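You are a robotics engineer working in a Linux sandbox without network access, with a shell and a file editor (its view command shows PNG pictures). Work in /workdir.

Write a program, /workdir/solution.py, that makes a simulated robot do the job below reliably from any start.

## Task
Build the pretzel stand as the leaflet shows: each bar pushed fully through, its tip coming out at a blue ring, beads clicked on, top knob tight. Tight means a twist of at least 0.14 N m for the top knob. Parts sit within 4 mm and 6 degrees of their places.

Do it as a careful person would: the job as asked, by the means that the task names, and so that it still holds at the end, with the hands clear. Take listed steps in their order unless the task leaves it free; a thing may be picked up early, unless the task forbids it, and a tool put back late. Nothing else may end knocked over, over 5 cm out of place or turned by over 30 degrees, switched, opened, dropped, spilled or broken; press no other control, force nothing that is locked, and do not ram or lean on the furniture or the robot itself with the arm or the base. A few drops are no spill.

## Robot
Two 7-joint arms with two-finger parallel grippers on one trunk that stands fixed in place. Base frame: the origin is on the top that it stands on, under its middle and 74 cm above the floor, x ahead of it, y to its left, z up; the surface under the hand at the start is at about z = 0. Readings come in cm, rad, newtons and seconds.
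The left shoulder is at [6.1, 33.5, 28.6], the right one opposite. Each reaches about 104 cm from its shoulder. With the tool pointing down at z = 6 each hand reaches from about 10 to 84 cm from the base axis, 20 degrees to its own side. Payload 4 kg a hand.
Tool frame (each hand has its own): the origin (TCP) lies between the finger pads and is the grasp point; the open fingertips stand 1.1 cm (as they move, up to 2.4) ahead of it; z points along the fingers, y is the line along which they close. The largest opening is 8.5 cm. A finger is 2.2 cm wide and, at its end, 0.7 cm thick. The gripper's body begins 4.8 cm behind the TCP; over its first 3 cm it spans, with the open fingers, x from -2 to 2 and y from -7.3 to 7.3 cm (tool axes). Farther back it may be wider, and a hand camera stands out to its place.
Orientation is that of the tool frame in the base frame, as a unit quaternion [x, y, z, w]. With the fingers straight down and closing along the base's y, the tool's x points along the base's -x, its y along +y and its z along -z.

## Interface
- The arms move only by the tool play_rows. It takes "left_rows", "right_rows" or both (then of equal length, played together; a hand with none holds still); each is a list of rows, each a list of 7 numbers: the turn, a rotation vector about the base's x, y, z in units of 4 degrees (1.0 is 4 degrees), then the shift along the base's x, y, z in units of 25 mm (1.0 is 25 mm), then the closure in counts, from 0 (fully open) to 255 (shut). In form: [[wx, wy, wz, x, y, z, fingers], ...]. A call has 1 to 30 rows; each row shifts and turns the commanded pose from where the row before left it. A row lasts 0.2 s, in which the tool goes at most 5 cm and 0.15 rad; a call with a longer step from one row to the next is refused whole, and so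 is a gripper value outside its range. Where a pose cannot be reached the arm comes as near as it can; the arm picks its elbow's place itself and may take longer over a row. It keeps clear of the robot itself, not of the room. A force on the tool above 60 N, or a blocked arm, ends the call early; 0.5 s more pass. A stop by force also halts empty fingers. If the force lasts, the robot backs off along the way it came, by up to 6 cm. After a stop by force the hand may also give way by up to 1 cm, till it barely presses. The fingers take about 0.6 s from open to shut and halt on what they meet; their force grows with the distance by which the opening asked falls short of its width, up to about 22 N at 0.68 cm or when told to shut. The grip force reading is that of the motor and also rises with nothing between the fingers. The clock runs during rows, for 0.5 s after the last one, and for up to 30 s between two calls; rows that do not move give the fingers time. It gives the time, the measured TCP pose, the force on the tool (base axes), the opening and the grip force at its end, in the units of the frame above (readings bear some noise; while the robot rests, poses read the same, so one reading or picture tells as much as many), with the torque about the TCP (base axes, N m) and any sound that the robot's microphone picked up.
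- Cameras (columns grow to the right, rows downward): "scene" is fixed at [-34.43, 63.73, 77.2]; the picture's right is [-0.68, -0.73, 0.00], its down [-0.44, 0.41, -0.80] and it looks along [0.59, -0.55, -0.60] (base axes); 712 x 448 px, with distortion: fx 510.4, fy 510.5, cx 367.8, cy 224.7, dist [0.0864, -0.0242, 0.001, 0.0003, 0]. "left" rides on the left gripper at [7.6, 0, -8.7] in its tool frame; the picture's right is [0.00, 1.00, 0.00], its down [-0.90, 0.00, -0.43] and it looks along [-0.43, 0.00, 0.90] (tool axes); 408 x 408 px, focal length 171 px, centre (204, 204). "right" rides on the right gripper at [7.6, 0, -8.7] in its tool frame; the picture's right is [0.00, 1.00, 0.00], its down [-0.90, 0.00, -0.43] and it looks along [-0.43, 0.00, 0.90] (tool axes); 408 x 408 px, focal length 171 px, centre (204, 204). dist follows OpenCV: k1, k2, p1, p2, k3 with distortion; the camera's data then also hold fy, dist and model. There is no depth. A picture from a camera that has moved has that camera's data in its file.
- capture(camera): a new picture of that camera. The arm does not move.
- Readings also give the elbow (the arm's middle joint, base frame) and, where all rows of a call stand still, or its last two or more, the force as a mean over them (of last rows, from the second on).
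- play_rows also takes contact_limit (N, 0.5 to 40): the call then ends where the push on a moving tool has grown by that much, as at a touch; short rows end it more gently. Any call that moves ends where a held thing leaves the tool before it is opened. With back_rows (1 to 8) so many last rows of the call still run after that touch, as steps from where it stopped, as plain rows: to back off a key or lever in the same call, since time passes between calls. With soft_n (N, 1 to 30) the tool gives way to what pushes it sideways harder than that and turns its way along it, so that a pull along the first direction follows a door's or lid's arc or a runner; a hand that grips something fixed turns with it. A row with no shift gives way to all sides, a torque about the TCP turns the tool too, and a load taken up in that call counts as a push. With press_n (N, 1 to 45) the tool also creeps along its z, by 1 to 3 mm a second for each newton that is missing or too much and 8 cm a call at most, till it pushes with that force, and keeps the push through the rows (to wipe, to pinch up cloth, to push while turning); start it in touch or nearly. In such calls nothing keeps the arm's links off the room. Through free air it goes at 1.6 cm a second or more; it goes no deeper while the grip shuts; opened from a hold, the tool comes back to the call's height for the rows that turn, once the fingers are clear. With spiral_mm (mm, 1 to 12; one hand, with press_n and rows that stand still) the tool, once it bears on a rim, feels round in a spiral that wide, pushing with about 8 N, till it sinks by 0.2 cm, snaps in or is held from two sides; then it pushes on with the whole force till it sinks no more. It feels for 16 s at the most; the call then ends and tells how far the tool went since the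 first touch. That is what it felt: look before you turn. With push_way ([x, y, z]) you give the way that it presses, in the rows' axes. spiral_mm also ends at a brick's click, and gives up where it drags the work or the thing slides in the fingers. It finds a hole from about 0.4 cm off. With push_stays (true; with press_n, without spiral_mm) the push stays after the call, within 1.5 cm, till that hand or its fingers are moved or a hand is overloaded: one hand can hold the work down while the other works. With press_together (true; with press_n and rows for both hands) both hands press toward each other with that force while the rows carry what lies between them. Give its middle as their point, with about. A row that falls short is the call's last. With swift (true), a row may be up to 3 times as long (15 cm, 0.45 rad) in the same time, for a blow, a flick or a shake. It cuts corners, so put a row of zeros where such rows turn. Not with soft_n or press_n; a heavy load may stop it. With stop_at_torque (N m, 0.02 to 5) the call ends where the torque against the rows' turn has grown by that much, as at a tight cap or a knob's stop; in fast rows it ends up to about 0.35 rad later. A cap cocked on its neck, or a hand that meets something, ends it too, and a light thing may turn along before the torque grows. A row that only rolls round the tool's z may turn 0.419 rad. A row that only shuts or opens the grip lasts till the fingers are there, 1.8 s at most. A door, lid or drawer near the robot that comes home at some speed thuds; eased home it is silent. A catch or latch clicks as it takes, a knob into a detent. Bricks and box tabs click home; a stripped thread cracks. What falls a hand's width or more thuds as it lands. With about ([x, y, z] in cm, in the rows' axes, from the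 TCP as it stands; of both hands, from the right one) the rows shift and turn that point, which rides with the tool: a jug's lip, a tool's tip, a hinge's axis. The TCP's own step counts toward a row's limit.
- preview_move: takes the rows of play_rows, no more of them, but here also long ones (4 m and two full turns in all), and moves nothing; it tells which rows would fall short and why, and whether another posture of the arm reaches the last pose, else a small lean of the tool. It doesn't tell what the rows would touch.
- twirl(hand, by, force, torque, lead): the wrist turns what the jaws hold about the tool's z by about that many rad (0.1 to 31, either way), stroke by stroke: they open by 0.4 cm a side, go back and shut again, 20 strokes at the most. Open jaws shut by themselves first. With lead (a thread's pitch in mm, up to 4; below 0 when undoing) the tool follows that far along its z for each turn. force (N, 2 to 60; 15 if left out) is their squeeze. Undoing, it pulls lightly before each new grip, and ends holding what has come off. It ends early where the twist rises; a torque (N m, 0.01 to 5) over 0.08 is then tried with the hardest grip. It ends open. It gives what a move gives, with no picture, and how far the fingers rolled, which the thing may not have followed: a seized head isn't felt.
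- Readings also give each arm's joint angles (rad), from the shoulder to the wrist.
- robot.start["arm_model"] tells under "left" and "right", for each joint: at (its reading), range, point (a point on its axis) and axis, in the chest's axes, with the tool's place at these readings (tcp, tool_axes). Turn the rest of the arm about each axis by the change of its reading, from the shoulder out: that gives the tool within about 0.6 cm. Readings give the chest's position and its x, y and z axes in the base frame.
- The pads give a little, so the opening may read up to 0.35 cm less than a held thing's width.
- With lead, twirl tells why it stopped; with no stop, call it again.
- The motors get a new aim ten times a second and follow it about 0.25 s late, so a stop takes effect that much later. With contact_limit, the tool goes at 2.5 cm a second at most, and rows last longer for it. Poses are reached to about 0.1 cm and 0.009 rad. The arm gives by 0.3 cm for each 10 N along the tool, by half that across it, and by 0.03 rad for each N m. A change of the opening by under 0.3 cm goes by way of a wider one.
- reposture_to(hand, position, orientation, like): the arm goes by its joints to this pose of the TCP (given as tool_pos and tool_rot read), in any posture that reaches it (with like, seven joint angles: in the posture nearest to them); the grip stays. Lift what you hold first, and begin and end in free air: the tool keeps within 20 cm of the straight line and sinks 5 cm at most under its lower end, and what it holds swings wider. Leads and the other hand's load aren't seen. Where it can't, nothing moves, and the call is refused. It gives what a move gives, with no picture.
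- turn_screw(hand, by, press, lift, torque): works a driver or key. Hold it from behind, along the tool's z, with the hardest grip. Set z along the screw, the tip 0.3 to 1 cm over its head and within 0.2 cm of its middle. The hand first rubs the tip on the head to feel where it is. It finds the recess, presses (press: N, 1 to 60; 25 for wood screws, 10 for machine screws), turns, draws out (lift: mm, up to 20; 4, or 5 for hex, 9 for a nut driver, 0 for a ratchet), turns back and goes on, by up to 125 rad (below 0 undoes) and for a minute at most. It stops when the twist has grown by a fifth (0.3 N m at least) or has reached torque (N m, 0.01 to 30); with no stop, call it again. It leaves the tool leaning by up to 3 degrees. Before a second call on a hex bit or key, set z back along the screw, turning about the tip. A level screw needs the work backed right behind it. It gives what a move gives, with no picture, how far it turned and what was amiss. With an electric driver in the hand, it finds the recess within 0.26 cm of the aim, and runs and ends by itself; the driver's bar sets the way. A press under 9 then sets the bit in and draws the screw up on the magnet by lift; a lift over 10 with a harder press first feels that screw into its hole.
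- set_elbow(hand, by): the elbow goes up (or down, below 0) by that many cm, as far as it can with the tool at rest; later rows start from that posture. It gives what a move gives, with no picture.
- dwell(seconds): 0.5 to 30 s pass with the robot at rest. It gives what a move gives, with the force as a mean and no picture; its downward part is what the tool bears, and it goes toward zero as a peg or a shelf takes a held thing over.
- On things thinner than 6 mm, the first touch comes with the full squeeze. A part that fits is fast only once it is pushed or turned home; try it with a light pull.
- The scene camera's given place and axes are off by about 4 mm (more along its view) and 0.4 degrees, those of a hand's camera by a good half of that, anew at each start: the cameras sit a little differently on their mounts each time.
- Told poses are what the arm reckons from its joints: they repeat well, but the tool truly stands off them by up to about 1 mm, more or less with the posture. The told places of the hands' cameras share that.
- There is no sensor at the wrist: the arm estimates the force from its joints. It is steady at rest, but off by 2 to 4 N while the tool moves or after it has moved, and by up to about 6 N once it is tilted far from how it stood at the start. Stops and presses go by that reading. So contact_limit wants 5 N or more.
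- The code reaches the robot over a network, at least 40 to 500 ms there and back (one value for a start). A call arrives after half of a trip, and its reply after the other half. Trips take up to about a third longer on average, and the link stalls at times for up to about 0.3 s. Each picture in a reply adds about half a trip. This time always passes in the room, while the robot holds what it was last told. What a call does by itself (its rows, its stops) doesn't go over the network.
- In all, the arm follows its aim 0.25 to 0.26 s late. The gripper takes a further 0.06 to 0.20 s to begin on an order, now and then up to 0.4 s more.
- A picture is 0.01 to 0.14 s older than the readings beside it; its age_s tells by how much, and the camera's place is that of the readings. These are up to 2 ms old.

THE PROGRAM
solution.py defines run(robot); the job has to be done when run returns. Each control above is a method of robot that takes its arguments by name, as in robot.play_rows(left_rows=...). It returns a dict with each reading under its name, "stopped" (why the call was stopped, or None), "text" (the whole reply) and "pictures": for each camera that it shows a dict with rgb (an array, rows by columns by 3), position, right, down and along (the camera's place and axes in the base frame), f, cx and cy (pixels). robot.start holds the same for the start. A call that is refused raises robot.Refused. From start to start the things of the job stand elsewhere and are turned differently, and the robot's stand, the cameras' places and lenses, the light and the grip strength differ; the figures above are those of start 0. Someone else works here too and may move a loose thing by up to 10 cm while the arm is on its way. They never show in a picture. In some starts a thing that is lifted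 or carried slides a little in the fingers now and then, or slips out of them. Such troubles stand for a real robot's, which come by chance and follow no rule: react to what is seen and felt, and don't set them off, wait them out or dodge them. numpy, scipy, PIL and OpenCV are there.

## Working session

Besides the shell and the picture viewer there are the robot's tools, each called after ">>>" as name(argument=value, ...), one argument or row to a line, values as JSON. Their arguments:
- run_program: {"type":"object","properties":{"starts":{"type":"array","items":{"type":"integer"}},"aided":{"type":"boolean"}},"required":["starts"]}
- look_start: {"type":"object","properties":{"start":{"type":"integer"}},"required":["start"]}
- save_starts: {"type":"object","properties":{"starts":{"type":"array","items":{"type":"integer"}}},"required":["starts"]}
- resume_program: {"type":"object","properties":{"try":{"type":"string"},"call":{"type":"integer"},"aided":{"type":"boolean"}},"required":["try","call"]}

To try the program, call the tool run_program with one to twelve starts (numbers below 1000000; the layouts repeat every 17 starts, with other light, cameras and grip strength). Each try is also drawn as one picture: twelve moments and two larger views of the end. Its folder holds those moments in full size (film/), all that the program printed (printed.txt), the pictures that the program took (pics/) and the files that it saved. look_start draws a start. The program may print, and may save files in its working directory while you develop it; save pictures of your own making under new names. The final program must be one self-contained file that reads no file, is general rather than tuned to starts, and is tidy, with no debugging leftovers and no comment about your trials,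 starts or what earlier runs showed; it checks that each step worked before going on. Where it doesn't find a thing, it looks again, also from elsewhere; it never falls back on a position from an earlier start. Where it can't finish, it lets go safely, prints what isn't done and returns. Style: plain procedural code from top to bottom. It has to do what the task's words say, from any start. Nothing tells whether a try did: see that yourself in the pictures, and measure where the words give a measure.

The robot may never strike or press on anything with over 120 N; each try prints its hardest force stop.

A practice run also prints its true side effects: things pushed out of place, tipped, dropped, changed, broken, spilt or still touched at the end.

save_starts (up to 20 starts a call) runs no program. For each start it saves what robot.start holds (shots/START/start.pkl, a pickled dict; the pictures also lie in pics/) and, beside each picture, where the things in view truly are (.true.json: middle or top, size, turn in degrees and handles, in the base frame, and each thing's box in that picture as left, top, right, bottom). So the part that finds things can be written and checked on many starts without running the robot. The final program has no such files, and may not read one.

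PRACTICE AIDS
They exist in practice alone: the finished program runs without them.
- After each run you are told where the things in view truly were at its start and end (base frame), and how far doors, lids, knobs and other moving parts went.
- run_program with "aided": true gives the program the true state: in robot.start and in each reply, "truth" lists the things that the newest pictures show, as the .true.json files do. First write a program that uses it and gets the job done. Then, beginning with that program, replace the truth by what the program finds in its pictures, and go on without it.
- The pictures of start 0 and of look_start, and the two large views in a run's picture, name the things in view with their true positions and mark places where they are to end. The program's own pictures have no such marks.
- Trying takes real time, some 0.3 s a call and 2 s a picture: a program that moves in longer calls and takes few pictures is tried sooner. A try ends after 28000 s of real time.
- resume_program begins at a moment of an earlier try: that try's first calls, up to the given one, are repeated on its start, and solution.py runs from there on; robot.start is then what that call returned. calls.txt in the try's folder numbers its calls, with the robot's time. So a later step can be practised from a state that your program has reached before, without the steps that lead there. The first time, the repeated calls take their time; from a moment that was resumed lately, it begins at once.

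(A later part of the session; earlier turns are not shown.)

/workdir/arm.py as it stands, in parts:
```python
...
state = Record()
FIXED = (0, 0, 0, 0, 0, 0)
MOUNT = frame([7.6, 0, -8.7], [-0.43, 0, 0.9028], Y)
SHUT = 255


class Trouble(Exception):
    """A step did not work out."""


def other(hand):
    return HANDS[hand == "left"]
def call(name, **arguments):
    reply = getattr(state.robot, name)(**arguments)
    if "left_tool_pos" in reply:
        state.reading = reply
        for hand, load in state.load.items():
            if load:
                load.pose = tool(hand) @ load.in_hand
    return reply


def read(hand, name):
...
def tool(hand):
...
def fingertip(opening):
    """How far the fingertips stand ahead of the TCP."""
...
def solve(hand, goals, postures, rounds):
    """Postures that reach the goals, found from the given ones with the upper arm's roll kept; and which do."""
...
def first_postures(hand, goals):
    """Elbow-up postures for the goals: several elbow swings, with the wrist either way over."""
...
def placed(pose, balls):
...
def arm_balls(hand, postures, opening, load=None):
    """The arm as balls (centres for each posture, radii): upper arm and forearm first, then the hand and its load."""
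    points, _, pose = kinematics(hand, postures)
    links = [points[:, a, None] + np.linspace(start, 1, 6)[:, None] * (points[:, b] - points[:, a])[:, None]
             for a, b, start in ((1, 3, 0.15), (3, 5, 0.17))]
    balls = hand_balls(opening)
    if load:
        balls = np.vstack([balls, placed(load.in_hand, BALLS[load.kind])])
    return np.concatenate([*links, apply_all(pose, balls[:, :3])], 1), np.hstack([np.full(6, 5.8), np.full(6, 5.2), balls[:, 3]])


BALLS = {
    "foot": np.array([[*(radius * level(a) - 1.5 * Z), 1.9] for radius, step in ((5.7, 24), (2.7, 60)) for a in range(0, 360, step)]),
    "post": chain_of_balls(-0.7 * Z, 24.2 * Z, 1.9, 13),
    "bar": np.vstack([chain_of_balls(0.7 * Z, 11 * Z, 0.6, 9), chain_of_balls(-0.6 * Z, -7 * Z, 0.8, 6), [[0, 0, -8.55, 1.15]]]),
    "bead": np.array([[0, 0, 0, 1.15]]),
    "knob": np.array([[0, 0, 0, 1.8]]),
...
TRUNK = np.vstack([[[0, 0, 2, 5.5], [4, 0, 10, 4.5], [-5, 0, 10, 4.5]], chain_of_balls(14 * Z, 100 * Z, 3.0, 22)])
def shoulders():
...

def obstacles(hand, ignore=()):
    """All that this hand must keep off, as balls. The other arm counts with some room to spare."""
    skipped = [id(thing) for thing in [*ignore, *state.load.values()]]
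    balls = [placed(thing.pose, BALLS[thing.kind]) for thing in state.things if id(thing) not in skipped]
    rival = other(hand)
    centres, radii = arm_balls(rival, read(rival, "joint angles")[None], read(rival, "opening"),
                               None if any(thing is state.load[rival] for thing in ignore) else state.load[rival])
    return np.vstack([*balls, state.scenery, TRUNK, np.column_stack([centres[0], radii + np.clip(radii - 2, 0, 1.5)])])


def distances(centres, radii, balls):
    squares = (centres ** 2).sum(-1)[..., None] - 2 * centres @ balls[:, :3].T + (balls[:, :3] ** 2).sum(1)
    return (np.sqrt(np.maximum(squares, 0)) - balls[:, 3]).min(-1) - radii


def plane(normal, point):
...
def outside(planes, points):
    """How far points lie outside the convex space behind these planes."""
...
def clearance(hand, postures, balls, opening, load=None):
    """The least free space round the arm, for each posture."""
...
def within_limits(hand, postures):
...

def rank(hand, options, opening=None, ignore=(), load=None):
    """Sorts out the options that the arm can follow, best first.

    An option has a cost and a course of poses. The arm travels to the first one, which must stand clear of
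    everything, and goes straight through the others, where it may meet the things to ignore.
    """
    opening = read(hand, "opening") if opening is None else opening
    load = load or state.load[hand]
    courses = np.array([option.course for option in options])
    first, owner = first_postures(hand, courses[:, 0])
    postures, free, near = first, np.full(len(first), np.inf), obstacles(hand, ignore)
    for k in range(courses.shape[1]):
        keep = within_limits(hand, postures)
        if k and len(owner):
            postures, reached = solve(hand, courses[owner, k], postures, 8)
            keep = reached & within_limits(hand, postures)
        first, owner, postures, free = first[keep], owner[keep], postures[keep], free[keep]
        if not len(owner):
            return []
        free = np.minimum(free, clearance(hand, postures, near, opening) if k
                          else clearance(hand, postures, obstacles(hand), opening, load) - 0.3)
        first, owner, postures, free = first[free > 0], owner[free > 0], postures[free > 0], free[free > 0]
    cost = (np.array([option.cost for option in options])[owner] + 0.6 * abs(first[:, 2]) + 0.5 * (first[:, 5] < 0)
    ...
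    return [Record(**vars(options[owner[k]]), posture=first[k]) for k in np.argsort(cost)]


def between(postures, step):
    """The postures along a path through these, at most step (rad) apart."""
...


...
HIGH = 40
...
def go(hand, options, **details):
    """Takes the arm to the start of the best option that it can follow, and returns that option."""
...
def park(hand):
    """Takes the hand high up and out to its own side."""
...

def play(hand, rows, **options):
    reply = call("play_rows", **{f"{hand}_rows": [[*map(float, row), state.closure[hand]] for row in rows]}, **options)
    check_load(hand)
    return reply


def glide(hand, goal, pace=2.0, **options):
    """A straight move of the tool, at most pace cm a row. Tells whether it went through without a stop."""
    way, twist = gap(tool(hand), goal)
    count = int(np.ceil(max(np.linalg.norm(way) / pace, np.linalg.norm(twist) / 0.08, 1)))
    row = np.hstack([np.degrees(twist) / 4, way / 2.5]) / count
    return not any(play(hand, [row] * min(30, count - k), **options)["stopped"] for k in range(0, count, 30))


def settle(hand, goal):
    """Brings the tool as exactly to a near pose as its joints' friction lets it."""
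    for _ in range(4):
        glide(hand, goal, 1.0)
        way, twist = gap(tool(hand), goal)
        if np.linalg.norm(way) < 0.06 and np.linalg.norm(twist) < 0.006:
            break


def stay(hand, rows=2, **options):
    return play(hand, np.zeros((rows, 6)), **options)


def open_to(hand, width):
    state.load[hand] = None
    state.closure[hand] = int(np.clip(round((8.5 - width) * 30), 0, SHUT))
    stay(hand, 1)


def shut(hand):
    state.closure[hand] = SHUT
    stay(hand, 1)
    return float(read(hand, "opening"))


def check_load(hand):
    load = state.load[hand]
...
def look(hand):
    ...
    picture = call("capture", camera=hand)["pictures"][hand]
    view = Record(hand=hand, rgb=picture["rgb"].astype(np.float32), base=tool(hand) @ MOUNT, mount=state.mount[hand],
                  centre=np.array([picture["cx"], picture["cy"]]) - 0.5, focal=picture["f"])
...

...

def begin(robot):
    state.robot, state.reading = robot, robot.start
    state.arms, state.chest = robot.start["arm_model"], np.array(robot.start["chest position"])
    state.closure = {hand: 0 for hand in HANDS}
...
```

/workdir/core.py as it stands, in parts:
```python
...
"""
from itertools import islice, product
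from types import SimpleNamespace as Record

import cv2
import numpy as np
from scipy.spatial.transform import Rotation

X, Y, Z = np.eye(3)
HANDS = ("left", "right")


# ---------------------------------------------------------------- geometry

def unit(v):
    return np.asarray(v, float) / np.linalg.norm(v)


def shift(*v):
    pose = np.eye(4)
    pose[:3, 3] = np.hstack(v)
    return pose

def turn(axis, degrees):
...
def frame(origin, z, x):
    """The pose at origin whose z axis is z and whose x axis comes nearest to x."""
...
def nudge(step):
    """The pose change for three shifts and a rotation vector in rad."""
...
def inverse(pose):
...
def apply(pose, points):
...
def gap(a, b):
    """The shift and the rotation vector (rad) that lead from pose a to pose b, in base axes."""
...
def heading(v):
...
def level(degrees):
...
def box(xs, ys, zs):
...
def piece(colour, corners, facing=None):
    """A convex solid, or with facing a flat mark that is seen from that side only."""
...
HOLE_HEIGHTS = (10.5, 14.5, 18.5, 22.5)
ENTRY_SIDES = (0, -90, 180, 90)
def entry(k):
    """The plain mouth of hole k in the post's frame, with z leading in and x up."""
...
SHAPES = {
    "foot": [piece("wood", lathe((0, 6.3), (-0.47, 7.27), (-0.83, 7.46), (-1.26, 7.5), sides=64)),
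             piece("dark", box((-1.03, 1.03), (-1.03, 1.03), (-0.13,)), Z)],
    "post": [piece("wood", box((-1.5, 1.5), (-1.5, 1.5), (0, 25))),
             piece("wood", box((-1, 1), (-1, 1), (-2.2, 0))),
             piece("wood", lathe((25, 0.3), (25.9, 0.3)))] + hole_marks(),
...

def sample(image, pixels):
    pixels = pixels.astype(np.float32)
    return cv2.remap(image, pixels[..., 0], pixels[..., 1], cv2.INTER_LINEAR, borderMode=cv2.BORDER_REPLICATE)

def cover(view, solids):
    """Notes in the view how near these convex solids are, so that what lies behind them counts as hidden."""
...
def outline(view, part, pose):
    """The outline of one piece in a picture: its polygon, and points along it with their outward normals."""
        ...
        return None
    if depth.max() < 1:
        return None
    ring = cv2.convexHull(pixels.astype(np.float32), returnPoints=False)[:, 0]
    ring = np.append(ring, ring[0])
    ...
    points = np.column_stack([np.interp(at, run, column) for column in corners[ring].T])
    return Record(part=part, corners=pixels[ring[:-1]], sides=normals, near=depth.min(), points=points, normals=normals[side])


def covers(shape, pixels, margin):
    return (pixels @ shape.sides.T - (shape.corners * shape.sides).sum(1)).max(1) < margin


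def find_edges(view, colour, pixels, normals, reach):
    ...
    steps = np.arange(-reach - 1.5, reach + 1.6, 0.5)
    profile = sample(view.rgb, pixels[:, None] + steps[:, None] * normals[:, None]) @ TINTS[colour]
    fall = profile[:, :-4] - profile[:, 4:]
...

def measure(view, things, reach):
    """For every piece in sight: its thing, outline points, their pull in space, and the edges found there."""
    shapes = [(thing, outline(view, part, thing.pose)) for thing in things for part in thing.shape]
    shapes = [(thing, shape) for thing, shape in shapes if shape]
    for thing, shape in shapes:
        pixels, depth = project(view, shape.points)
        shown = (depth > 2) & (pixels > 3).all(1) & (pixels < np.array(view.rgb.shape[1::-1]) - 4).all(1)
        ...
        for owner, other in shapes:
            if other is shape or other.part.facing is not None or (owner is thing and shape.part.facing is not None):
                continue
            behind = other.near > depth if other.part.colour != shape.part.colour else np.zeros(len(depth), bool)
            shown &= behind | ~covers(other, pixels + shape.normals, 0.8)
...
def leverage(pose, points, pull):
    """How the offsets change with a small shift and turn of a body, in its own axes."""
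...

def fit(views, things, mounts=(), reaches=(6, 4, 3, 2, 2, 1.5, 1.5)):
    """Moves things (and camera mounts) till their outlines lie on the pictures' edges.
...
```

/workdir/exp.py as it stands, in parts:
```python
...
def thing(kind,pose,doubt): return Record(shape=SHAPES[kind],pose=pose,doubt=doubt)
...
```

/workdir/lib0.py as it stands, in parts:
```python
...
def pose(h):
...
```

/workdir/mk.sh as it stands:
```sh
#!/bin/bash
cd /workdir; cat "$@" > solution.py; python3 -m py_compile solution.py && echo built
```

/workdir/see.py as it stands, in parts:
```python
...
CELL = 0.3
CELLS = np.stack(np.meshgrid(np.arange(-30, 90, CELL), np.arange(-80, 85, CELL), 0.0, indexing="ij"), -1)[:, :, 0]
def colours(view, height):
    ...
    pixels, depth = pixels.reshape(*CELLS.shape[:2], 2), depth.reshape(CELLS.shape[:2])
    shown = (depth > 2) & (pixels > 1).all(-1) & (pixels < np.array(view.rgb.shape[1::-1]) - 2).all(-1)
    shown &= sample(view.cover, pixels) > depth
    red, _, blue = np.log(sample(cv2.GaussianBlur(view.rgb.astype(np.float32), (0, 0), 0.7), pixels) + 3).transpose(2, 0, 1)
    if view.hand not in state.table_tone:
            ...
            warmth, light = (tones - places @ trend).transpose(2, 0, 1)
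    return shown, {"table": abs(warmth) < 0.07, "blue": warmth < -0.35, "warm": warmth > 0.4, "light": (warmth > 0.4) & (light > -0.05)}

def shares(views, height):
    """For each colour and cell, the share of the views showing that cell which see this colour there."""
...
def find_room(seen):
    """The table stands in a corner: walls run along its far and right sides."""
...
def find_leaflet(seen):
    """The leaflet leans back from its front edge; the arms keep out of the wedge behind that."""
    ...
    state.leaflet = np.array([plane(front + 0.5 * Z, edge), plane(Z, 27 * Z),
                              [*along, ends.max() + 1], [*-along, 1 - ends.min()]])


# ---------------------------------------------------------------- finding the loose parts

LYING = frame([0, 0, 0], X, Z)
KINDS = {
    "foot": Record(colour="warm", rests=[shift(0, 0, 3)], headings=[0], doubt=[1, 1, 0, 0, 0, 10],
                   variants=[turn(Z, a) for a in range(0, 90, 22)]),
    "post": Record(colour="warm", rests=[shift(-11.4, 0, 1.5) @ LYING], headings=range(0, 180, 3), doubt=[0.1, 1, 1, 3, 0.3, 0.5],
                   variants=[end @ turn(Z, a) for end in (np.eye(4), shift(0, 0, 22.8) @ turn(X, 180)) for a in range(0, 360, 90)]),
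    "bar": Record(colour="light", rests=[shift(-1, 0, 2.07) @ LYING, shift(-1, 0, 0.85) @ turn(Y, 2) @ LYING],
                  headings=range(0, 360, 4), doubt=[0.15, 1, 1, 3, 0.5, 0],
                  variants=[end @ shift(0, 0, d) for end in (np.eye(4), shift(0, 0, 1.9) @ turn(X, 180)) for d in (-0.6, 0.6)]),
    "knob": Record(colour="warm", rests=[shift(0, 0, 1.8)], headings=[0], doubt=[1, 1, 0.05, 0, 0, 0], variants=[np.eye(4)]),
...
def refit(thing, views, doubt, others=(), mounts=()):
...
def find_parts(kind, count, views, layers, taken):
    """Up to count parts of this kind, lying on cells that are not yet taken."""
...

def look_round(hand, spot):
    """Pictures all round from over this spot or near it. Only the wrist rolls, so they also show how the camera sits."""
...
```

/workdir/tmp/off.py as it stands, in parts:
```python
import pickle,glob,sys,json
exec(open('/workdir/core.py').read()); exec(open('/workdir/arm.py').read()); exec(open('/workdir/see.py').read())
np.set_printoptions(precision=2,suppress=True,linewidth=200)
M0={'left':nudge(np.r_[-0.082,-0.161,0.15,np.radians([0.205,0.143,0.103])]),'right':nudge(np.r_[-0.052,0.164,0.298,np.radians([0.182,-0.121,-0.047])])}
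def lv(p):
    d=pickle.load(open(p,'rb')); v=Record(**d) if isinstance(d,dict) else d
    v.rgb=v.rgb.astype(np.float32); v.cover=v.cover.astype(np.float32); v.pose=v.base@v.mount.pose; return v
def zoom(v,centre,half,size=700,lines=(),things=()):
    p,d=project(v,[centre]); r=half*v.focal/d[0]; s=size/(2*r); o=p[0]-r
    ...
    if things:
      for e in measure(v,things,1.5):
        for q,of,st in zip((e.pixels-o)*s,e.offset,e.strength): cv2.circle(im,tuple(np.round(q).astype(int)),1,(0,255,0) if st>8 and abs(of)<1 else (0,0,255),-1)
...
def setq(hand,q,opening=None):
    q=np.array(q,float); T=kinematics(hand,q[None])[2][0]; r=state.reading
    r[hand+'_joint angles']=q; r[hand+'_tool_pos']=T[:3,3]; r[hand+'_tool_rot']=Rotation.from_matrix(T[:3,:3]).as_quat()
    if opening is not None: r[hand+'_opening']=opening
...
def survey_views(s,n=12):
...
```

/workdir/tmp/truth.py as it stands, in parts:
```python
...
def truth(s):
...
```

View /workdir/tmp/a.png

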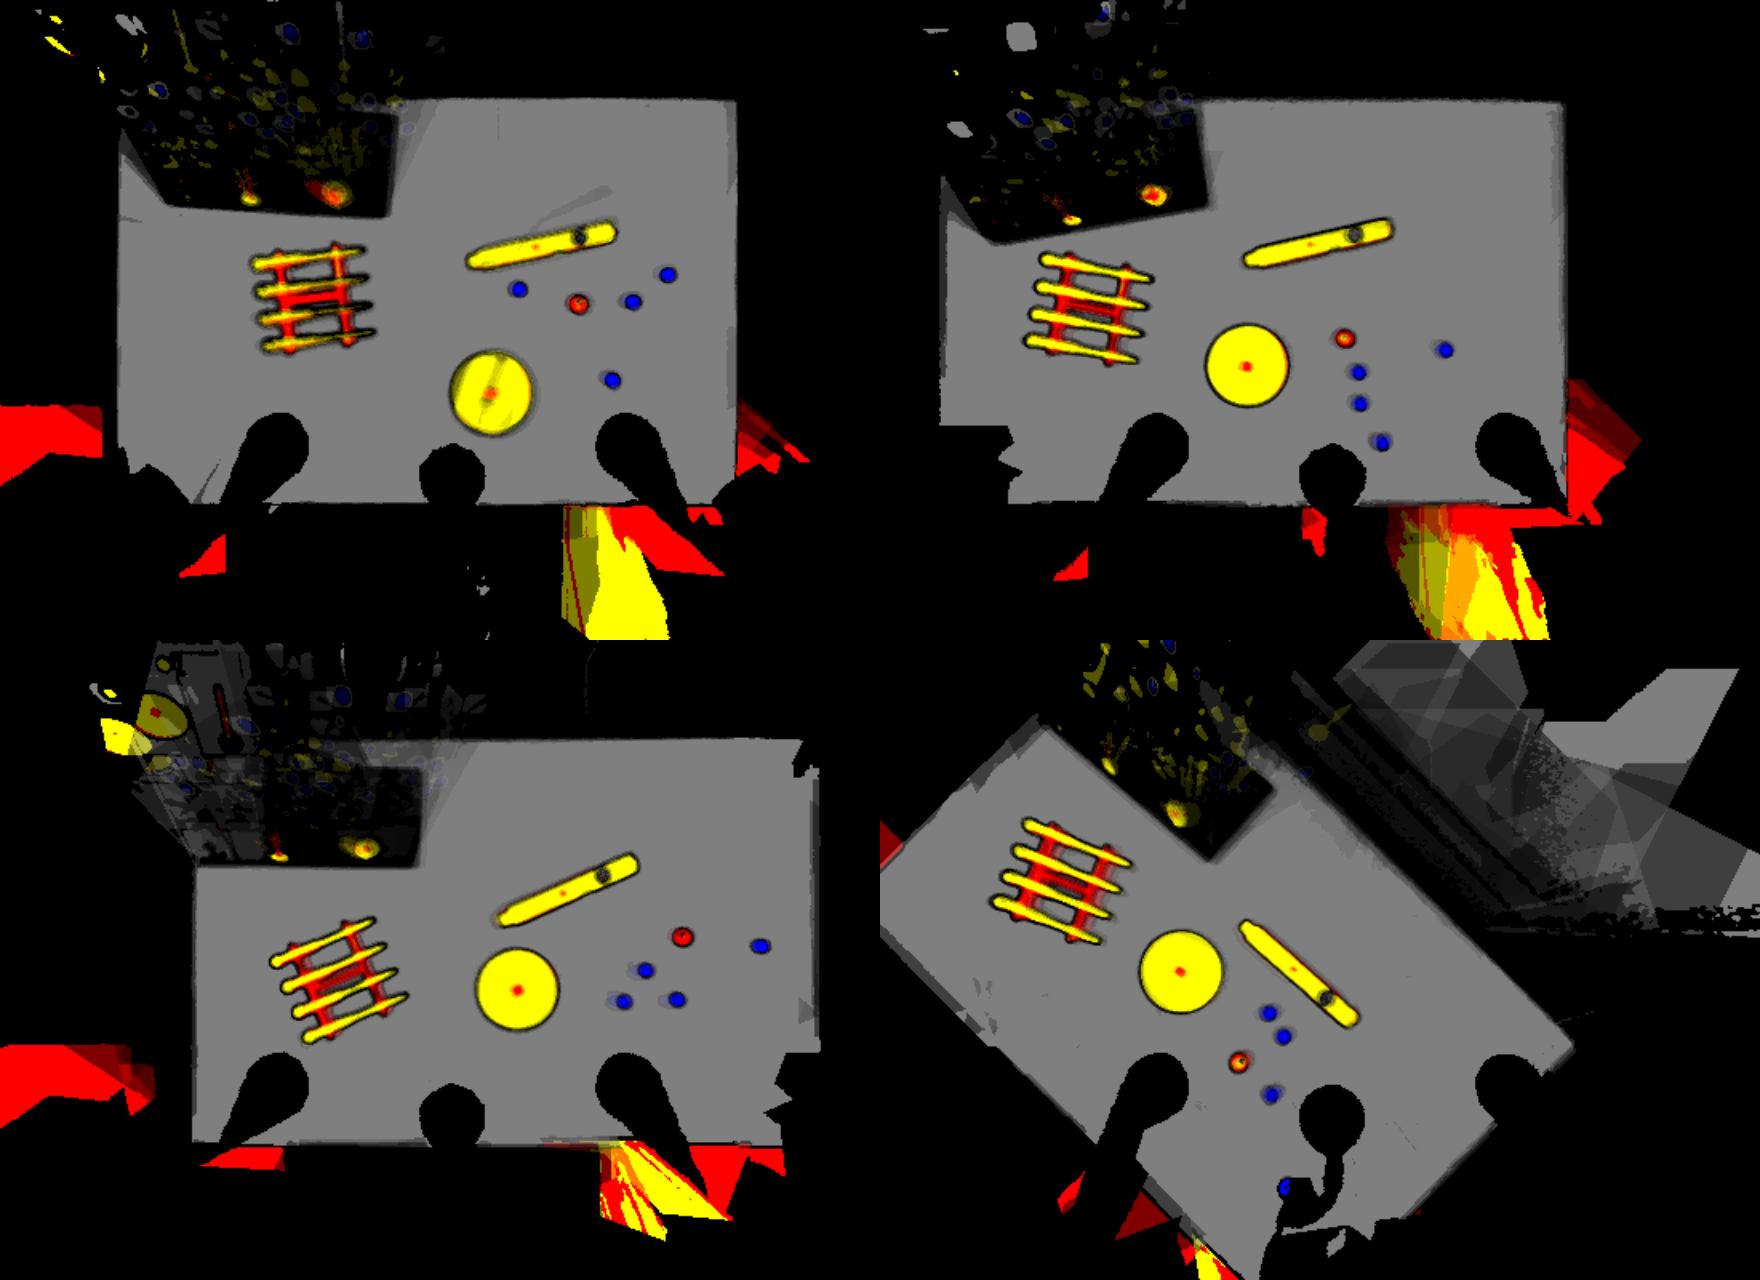

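```bash
cd /workdir && python3 - <<'E'
s=open('see.py').read()
s=s.replace('"warm": warmth > 0.4, "light": (warmth > 0.4) & (light > -0.05)}','"warm": warmth > 0.3, "light": (warmth > 0.25) & (light > -0.05)}')
s=s.replace('''rests=[shift(-1, 0, 2.07) @ LYING, shift(-1, 0, 0.85) @ turn(Y, 2) @ LYING],
                  headings=range(0, 360, 4), doubt=[0.15, 1, 1, 3, 0.5, 0],
                  variants=[end @ shift(0, 0, d) for end in (np.eye(4), shift(0, 0, 1.9) @ turn(X, 180)) for d in (-0.6, 0.6)]),''','''rests=[shift(-1, 0, 1.6) @ LYING], headings=range(0, 360, 4), doubt=[1, 1, 1, 3, 2, 0],
                  variants=[np.eye(4), shift(0, 0, 1.9) @ turn(X, 180)]),''')
s=s.replace("[*along, ends.max() + 1]","[*along, max(ends.max(), ends.min() + 42) + 1]")
s=s.replace('''def look_round(''','''def calibrate(views, things):
    """Finds how each camera sits on its hand, from pictures between which only the wrist rolled."""
    for hand, mount in state.mount.items():
        copies = [Record(**{**vars(thing), "doubt": KINDS[thing.kind].doubt}) for thing in things]
        fit([view for view in views if view.hand == hand], copies, [mount])


def look_round(''')
open('see.py','w').write(s)
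E
cat > tmp/s4.py <<'E'
exec(open('/workdir/tmp/off.py').read())
import time,functools
KN={'round foot':'foot','square post':'post','hanging bar':'bar','end bead':'bead','top knob':'knob'}
MID={'foot':-1.5,'post':11.85,'bar':0.95,'bead':0,'knob':0}
P=apply(inverse(MOUNT),[[0,0,0],[0,0,8]])
def ray(a,b):
    p=apply(inverse(a),P); q=apply(inverse(b),P); return np.hstack([(p[:,:2]/p[:,2:]-q[:,:2]/q[:,2:])*P[:,2:],(p-q)[:,2:]]).ravel()
for s in map(int,sys.argv[1:]):
    t0=time.time(); al=survey_views(s,22); vs=al[:12]
    layers=functools.cache(lambda z:shares(vs,z)); find_room(layers(0)); find_leaflet(layers(0))
    taken=(outside(state.table,CELLS)>0)|(outside(state.leaflet,CELLS)<0); F=[]
    for kind,n in (('foot',1),('post',1),('bar',4),('knob',1),('bead',4)):
        F+=find_parts(kind,n,vs,layers,taken)
        if kind in('foot','bar'): calibrate(vs[2:],F)
    calibrate(vs[2:],F)
    for f in F: refit(f,vs,KINDS[f.kind].doubt)
    o=''
    for f in F:
        m=apply(f.pose,[0,0,MID[f.kind]]); T=[t for t in truth(s) if KN.get(t['name'])==f.kind]; t=min(T,key=lambda t:np.linalg.norm(m-t['centre']))
        o+=f" {f.kind[:2]}{np.linalg.norm(m-t['centre']):.2f}/{f.match:.2f}"+(f"z{m[2]:.2f}" if f.kind=='bar' else '')
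    print(s,len(F),o,round(time.time()-t0))
    if len(al)==22:
        hi={h:state.mount[h].pose.copy() for h in HANDS}
        calibrate(al[12:],F); lo={h:state.mount[h].pose.copy() for h in HANDS}
        for h in HANDS: print('   ',h[0],'hi-lo',ray(hi[h],lo[h]),'none-lo',ray(np.eye(4),lo[h]),*(['ref-lo',ray(M0[h],lo[h])] if s==0 else []))
E
export OMP_NUM_THREADS=1; (python3 tmp/s4.py 0 1 2 3 6 12 > tmp/o1.txt &  python3 tmp/s4.py 4 5 7 8 9 11 > tmp/o2.txt; wait); cat tmp/o1.txt tmp/o2.txt
```

```text
0 11  fo0.22/0.87 po0.59/0.82 ba0.16/0.98z2.13 ba0.18/0.99z2.06 ba0.20/0.98z2.14 ba0.14/0.98z2.05 kn0.08/0.82 be0.18/0.89 be0.13/0.88 be0.25/0.91 be0.14/0.75 16
    l hi-lo [-0.01 -0.1   0.21  0.   -0.03  0.21] none-lo [-0.06 -0.23  0.14 -0.03 -0.18  0.14] ref-lo [ 0.    0.02 -0.02  0.    0.04 -0.01]
    r hi-lo [ 0.13 -0.2   0.44  0.09 -0.07  0.44] none-lo [ 0.    0.03  0.34 -0.03  0.15  0.35] ref-lo [ 0.08 -0.01  0.04  0.06  0.03  0.05]
1 11  fo0.12/0.95 po0.25/0.91 ba0.68/0.98z2.63 ba0.68/0.97z2.64 ba0.63/0.94z2.62 ba0.20/0.96z2.20 kn0.13/0.83 be0.15/0.96 be0.04/0.96 be0.24/0.97 be0.10/0.93 18
    l hi-lo [ 0.13 -0.18  0.09  0.09 -0.16  0.09] none-lo [ 0.01  0.23 -0.39 -0.01  0.15 -0.38]
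    r hi-lo [-0.05 -0.04  0.19 -0.03  0.    0.18] none-lo [ 0.25 -0.15  0.39  0.26 -0.03  0.39]
2 11  fo0.19/0.92 po0.23/0.91 ba0.18/0.99z2.16 ba0.23/0.99z2.21 ba0.27/0.98z2.24 ba0.27/0.99z2.26 kn0.11/0.89 be0.11/0.86 be0.08/0.88 be0.15/0.96 be0.08/0.88 16
    l hi-lo [ 0.05 -0.12  0.16  0.04 -0.07  0.16] none-lo [-0.03  0.06 -0.22 -0.05  0.01 -0.21]
    r hi-lo [-0.04 -0.31  0.31 -0.04 -0.21  0.32] none-lo [-0.16  0.21 -0.21 -0.15  0.14 -0.21]
3 11  fo0.10/0.89 po0.24/0.91 ba0.20/0.97z2.07 ba0.23/0.91z2.14 ba0.21/0.90z2.18 ba0.16/0.88z2.10 kn0.09/0.83 be0.09/0.92 be0.06/0.82 be0.18/0.82 be0.06/0.88 13
    l hi-lo [0.01 0.01 0.08 0.   0.04 0.08] none-lo [-0.19 -0.33 -0.29 -0.19 -0.39 -0.28]
    r hi-lo [-0.01 -0.02  0.1  -0.01 -0.    0.1 ] none-lo [-0.05 -0.19  0.24 -0.05 -0.15  0.23]
6 10  fo0.09/0.73 po0.45/0.84 ba0.31/0.90z2.28 ba0.32/0.90z2.32 ba0.17/0.87z2.12 ba0.26/0.89z2.22 kn0.17/0.62 be0.16/0.61 be0.22/0.83 be0.19/0.63 13
12 11  fo0.11/0.94 po0.28/0.90 ba0.43/0.98z1.77 ba0.41/0.98z1.77 ba0.43/0.98z1.76 ba0.44/0.97z1.71 kn0.18/0.71 be0.30/0.82 be0.16/0.79 be0.18/0.80 be0.18/0.82 11
4 11  fo0.15/0.86 po0.23/0.91 ba0.12/0.99z2.12 ba0.28/0.97z2.28 ba0.17/0.99z2.16 ba0.20/0.99z2.19 kn0.14/0.89 be0.08/0.89 be0.10/0.99 be0.10/0.99 be0.12/0.98 17
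    l hi-lo [ 0.09 -0.03 -0.    0.09 -0.03  0.  ] none-lo [ 0.05  0.17 -0.31  0.06  0.11 -0.3 ]
    r hi-lo [-0.06 -0.07  0.12 -0.03 -0.03  0.12] none-lo [-0.02  0.   -0.24 -0.01 -0.07 -0.24]
5 11  fo0.14/1.00 po0.18/0.90 ba0.24/0.98z2.24 ba0.12/0.93z2.11 ba0.23/0.97z2.20 ba0.22/0.98z2.14 kn0.08/0.81 be0.10/0.93 be0.12/0.90 be0.05/0.91 be0.12/0.89 18
    l hi-lo [0.04 0.03 0.21 0.04 0.05 0.2 ] none-lo [-0.03  0.09 -0.1   0.01  0.06 -0.1 ]
    r hi-lo [-0.04 -0.02  0.14 -0.03 -0.    0.13] none-lo [ 0.05  0.35 -0.32  0.06  0.29 -0.31]
7 11  fo0.13/0.83 po0.23/0.86 ba0.28/0.93z2.21 ba0.44/0.91z2.41 ba0.34/0.92z2.30 ba0.49/0.96z2.47 kn0.21/0.72 be0.12/0.79 be0.10/0.79 be0.14/0.78 be0.12/0.78 18
    l hi-lo [ 0.06 -0.08  0.09  0.06 -0.05  0.09] none-lo [ 0.   -0.19  0.02 -0.   -0.16  0.03]
    r hi-lo [-0.13 -0.04  0.21 -0.11 -0.    0.2 ] none-lo [-0.22  0.01 -0.06 -0.21 -0.05 -0.08]
8 11  fo0.19/1.00 po0.13/0.90 ba0.28/0.99z1.86 ba0.26/1.00z1.85 ba0.26/1.00z1.84 ba0.30/1.00z1.84 kn0.16/0.98 be0.21/1.00 be0.08/0.98 be0.10/0.92 be0.18/0.93 14
    l hi-lo [ 0.   -0.09  0.04  0.   -0.08  0.04] none-lo [-0.11  0.26 -0.3  -0.08  0.19 -0.3 ]
    r hi-lo [ 0.05 -0.04  0.15  0.03 -0.    0.15] none-lo [ 0.06 -0.12 -0.1   0.08 -0.15 -0.1 ]
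9 11  fo0.17/0.79 po0.36/0.87 ba0.19/0.98z2.19 ba0.16/0.99z2.13 ba0.16/0.99z2.15 ba0.14/0.97z2.13 kn0.13/0.76 be0.13/0.97 be0.16/0.81 be0.08/0.76 be0.07/0.85 11
    l hi-lo [-0.04 -0.16  0.17 -0.02 -0.09  0.17] none-lo [-0.17 -0.12  0.38 -0.17  0.02  0.4 ]
    r hi-lo [-0.06 -0.33  0.06 -0.05 -0.27  0.08] none-lo [ 0.15  0.06 -0.2   0.17  0.01 -0.2 ]
11 11  fo0.18/0.95 po0.23/0.86 ba0.16/0.98z2.08 ba0.23/0.98z1.97 ba0.16/0.94z2.09 ba0.16/0.99z2.14 kn0.14/0.81 be0.14/0.85 be0.16/0.91 be0.13/0.94 be0.26/0.83 10
    l hi-lo [-0.03 -0.14  0.18 -0.02 -0.11  0.17] none-lo [-0.12  0.07  0.24 -0.14  0.1   0.22]
    r hi-lo [ 0.11 -0.02  0.15  0.09  0.02  0.15] none-lo [ 0.    0.06  0.01 -0.01  0.05  0.  ]
```

```bash
cd /workdir && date && python3 - <<'E'
s=open('core.py').read()
s=s.replace('''from itertools import islice, product
from types import SimpleNamespace as Record
''','''from functools import cache, partial
from itertools import islice, product
''')
s=s.replace('''HANDS = ("left", "right")
''','''HANDS = ("left", "right")


class Record:
    """A bundle of named values."""

    def __init__(self, **values):
        vars(self).update(values)


class Trouble(Exception):
    """A step did not work out."""
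''')
s=s.replace('''def sample(image, pixels):
    pixels = pixels.astype(np.float32)
''','''def sample(image, pixels):
    pixels = pixels.astype(np.float32)
''')
s=s.replace('''    if depth.max() < 1:
        return None
''','''    if depth.max() < 1 or (pixels.max(0) < 0).any() or (pixels.min(0) > view.rgb.shape[1::-1]).any():
        return None
''')
s=s.replace('''    return Record(part=part, corners=pixels[ring[:-1]], sides=normals, near=depth.min(), points=points, normals=normals[side])
''','''    return Record(part=part, corners=pixels[ring[:-1]], sides=normals, near=depth.min(), points=points,
                  normals=normals[side], bounds=np.hstack([pixels.min(0), pixels.max(0)]).tolist())


def overlap(a, b):
    return all(a.bounds[k] < b.bounds[k + 2] + 2 and b.bounds[k] < a.bounds[k + 2] + 2 for k in (0, 1))
''')
s=s.replace('''            if other is shape or other.part.facing is not None or (owner is thing and shape.part.facing is not None):
                continue
''','''            bears_mark = shape.part.facing is not None and owner is thing and other.part is thing.shape[0]
            if other is shape or other.part.facing is not None or bears_mark or not overlap(shape, other):
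                continue
''')
s=s.replace('''    shapes = [(thing, outline(view, part, thing.pose)) for thing in things for part in thing.shape]
    shapes = [(thing, shape) for thing, shape in shapes if shape]
    for thing, shape in shapes:
''','''    shapes = [(thing, outline(view, part, thing.pose)) for thing in [*things, *others] for part in thing.shape]
    shapes = [(thing, shape) for thing, shape in shapes if shape]
    for thing, shape in shapes:
        if thing not in things:
            break
''').replace("def measure(view, things, reach):","def measure(view, things, others, reach):")
s=s.replace('''"""For every piece in sight: its thing, outline points, their pull in space, and the edges found there."""''','''"""For each piece of the things: its outline points in sight, their pull in space, and the edges found there."""''')
i=s.index('def fit(')
s=s[:i]+'''def fit(views, doubts, others=(), reaches=(6, 4, 3, 2, 2, 1.5, 1.5)):
    """Moves things and camera mounts till the things' outlines lie on the pictures' edges. Others may hide them.

    The doubts tell for each body how far it may be off in its own six ways (cm, degrees). Each thing gets a match:
    the share of its outline that the pictures confirm.
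    """
    things = [body for body in doubts if body.shape]
    others = [thing for thing in others if thing not in doubts]
    slot = {body: slice(6 * k, 6 * k + 6) for k, body in enumerate(doubts)}
    prior = 1 / np.maximum(np.array([*doubts.values()]) * np.repeat([1, np.pi / 180], 3), 1e-6).ravel() ** 2
    moved = np.zeros(len(prior))
    for reach in reaches:
        rows, edges = [], []
        for view in views:
            view.pose = view.base @ view.mount.pose
            for edge in measure(view, things, others, reach):
                row = np.zeros((len(edge.offset), len(prior)))
                row[:, slot[edge.thing]] = leverage(edge.thing.pose, edge.points, edge.pull)
                if view.mount in slot:
                    row[:, slot[view.mount]] = -leverage(view.pose, edge.points, edge.pull)
                rows.append(row)
                edges.append(edge)
        if not edges:
            break
        rows, offset = np.vstack(rows), np.hstack([edge.offset for edge in edges])
        trust = np.clip(np.hstack([edge.strength for edge in edges]) / 25 - 0.2, 0, 1)
        step = np.zeros(len(prior))
        for width in (reach, reach / 2, reach / 3):
            weight = trust / (1 + ((offset - rows @ step) / width) ** 2) ** 2
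            step = np.linalg.solve(rows.T * weight @ rows + np.diag(prior), rows.T @ (weight * offset) - prior * moved)
        moved += step
        for body in doubts:
            body.pose = body.pose @ nudge(step[slot[body]])
    for thing in things:
        good = [(edge.strength > 8) & (abs(edge.offset) < 1) for edge in edges if edge.thing is thing]
        thing.match = sum(g.sum() for g in good) / max(sum(len(g) for g in good), 20)
    for view in views:
        view.pose = view.base @ view.mount.pose
'''
s=s.replace("profile = sample(view.rgb, pixels","profile = sample(view.rgb, pixels")
open('core.py','w').write(s)

s=open('arm.py').read()
s=s.replace('''FIXED = (0, 0, 0, 0, 0, 0)
''','').replace('''class Trouble(Exception):
    """A step did not work out."""


''','')
s=s.replace('''        state.reading = reply
''','''        state.reading = reply
        state.snapped |= "snap" in str(reply.get("heard"))
''')
i=s.index('def obstacles('); j=s.index('def distances(')
s=s[:i]+'''def obstacles(hand, absent=()):
    """All that this hand must keep off, as balls. The other arm counts with some room to spare."""
    balls = [placed(thing.pose, thing.balls) for thing in state.things if thing not in absent and thing is not state.load[hand]]
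    if other(hand) not in absent:
        centres, radii = arm_balls(other(hand), read(other(hand), "joint angles")[None], read(other(hand), "opening"))
        balls.append(np.column_stack([centres[0], radii + np.clip(radii - 2, 0, 1.5)]))
    return np.vstack([*balls, state.clutter, TRUNK])


'''+s[j:]
s=s.replace("placed(load.in_hand, BALLS[load.kind])","placed(load.in_hand, load.balls)")
s=s.replace('''    squares = (centres ** 2).sum(-1)[..., None] - 2 * centres @ balls[:, :3].T + (balls[:, :3] ** 2).sum(1)
    return (np.sqrt(np.maximum(squares, 0)) - balls[:, 3]).min(-1) - radii
''','''    return np.array([(cdist(points, balls[:, :3]) - balls[:, 3]).min(1) for points in centres]) - radii
''')
i=s.index('def rank('); j=s.index('def between(')
s=s[:i]+'''def rank(hand, options, touched=(), absent=(), opening=None, spare=0):
    """Sorts out the options that the arm can follow with so much room to spare, best first.

    An option has a cost and a course of poses. The arm travels to the first one, which must stand clear of all
    that is not absent, and goes straight through the others, where it may meet the touched things.
    """
    opening = read(hand, "opening") if opening is None else opening
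    courses = np.array([option.course for option in options])
    first, owner = first_postures(hand, courses[:, 0])
    postures, free = first, np.full(len(first), np.inf)
    for k in range(courses.shape[1]):
        keep = within_limits(hand, postures) & (free > spare)
        if k and keep.any():
            postures, reached = solve(hand, courses[owner, k], postures, 8)
            keep &= reached & within_limits(hand, postures)
        first, owner, postures, free = first[keep], owner[keep], postures[keep], free[keep]
        if not keep.any():
            return []
        free = np.minimum(free, clearance(hand, postures, obstacles(hand, [*absent, *touched]), opening) if k else
                          clearance(hand, postures, obstacles(hand, absent), opening, state.load[hand]) - 0.3)
    cost = (np.array([option.cost for option in options])[owner] + 0.6 * abs(first[:, 2]) + 0.5 * (first[:, 5] < 0)
            + 0.15 * abs(first - read(hand, "joint angles")).sum(1) - 0.3 * np.minimum(free, 3)
            + state.random.uniform(0, state.variety, len(options))[owner])
    return [Record(**vars(options[owner[k]]), posture=first[k]) for k in np.argsort(cost) if free[k] > spare]


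'''+s[j:]
i=s.index('def play('); j=s.index('def stay(')
s=s[:i]+'''def play(hand, rows, **options):
    reply = call("play_rows", **{f"{hand}_rows": [[*map(float, row), state.closure[hand]] for row in rows]}, **options)
    check_load(hand)
    return reply


def glide(hand, way, twist=(0, 0, 0), pace=1.5, limit=15):
    """Shifts and turns the tool's aim evenly, by at most pace cm a row. Tells whether it met less than limit N."""
    count = int(np.ceil(max(np.linalg.norm(way) / pace, np.linalg.norm(twist) / 0.08, 1)))
    row = np.hstack([np.degrees(twist) / 4, np.divide(way, 2.5)]) / count
    guard = {"contact_limit": limit} if limit else {}
    return not any(play(hand, [row] * min(30, count - k), **guard)["stopped"] for k in range(0, count, 30))


def move(hand, goal, limit=15):
    """A straight move that must get to its goal without meeting anything."""
    if not glide(hand, *gap(tool(hand), goal), limit=limit) or np.linalg.norm(gap(tool(hand), goal)[0]) > 0.7:
        raise Trouble(f"the {hand} hand was stopped on its way")


def settle(hand, goal):
    """Brings the tool as exactly to a near pose as its joints' friction lets it."""
    for _ in range(4):
        way, twist = gap(tool(hand), goal)
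        if np.linalg.norm(way) > 0.07 or np.linalg.norm(twist) > 0.007:
            move(hand, goal)


def withdraw(hand, by=6):
    glide(hand, -by * tool(hand)[:3, 2])


'''+s[j:]
s=s.replace('''def stay(hand, rows=2, **options):
    return play(hand, np.zeros((rows, 6)), **options)


def open_to(hand, width):
    state.load[hand] = None
    state.closure[hand] = int(np.clip(round((8.5 - width) * 30), 0, SHUT))
    stay(hand, 1)


def shut(hand):
    state.closure[hand] = SHUT
    stay(hand, 1)
    return float(read(hand, "opening"))
''','''def open_to(hand, width):
    state.load[hand] = None
    closure = round((8.5 - width) * 30)
    if closure != state.closure[hand]:
        state.closure[hand] = closure
        play(hand, np.zeros((1, 6)))


def shut_on(hand, width):
    open_to(hand, 0)
    if not -0.55 < read(hand, "opening") - width < 0.35:
        raise Trouble(f"the {hand} hand did not get hold of its part")
''').replace('SHUT = 255\n','')
s=s.replace('''        state.load[hand] = None
        raise Trouble(f"the {load.kind} slipped''','''        state.load[hand] = None
        state.things.remove(load)
        raise Trouble(f"the {load.kind} slipped''')
s=s.replace('rgb=picture["rgb"].astype(np.float32)','rgb=picture["rgb"].astype(np.float32)')
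i=s.index('def begin(')
s=s[:i].rstrip()+'\n'
open('arm.py','w').write(s)
s=open('core.py').read().replace("from scipy.spatial.transform","from scipy.spatial.distance import cdist\nfrom scipy.spatial.transform")
open('core.py','w').write(s)

s=open('see.py').read()
s=s.replace("view.rgb.astype(np.float32)","view.rgb")
i=s.index('# ---------------------------------------------------------------- finding the loose parts')
s=s[:i]+'''# ---------------------------------------------------------------- finding the parts

LYING = frame([0, 0, 0], X, Z)
KINDS = {
    "foot": Record(colour="warm", rests=[shift(0, 0, 3)], headings=[0], doubt=[1, 1, 0, 0, 0, 10], least=0.5,
                   variants=[turn(Z, a) for a in range(0, 90, 22)]),
    "post": Record(colour="warm", rests=[shift(-11.4, 0, 1.5) @ LYING], headings=range(0, 180, 3), least=0.55,
                   doubt=[0.5, 0.5, 1, 3, 2, 0.5], width=3.0, opening=5.5, hand="right",
                   variants=[end @ turn(Z, a) for end in (np.eye(4), shift(0, 0, 22.8) @ turn(X, 180)) for a in range(0, 360, 90)]),
    "bar": Record(colour="light", rests=[shift(-1, 0, 1.6) @ LYING], headings=range(0, 360, 4), least=0.6,
                  doubt=[0.5, 0.5, 1, 3, 2, 0], width=1.5, opening=3.5, hand="left",
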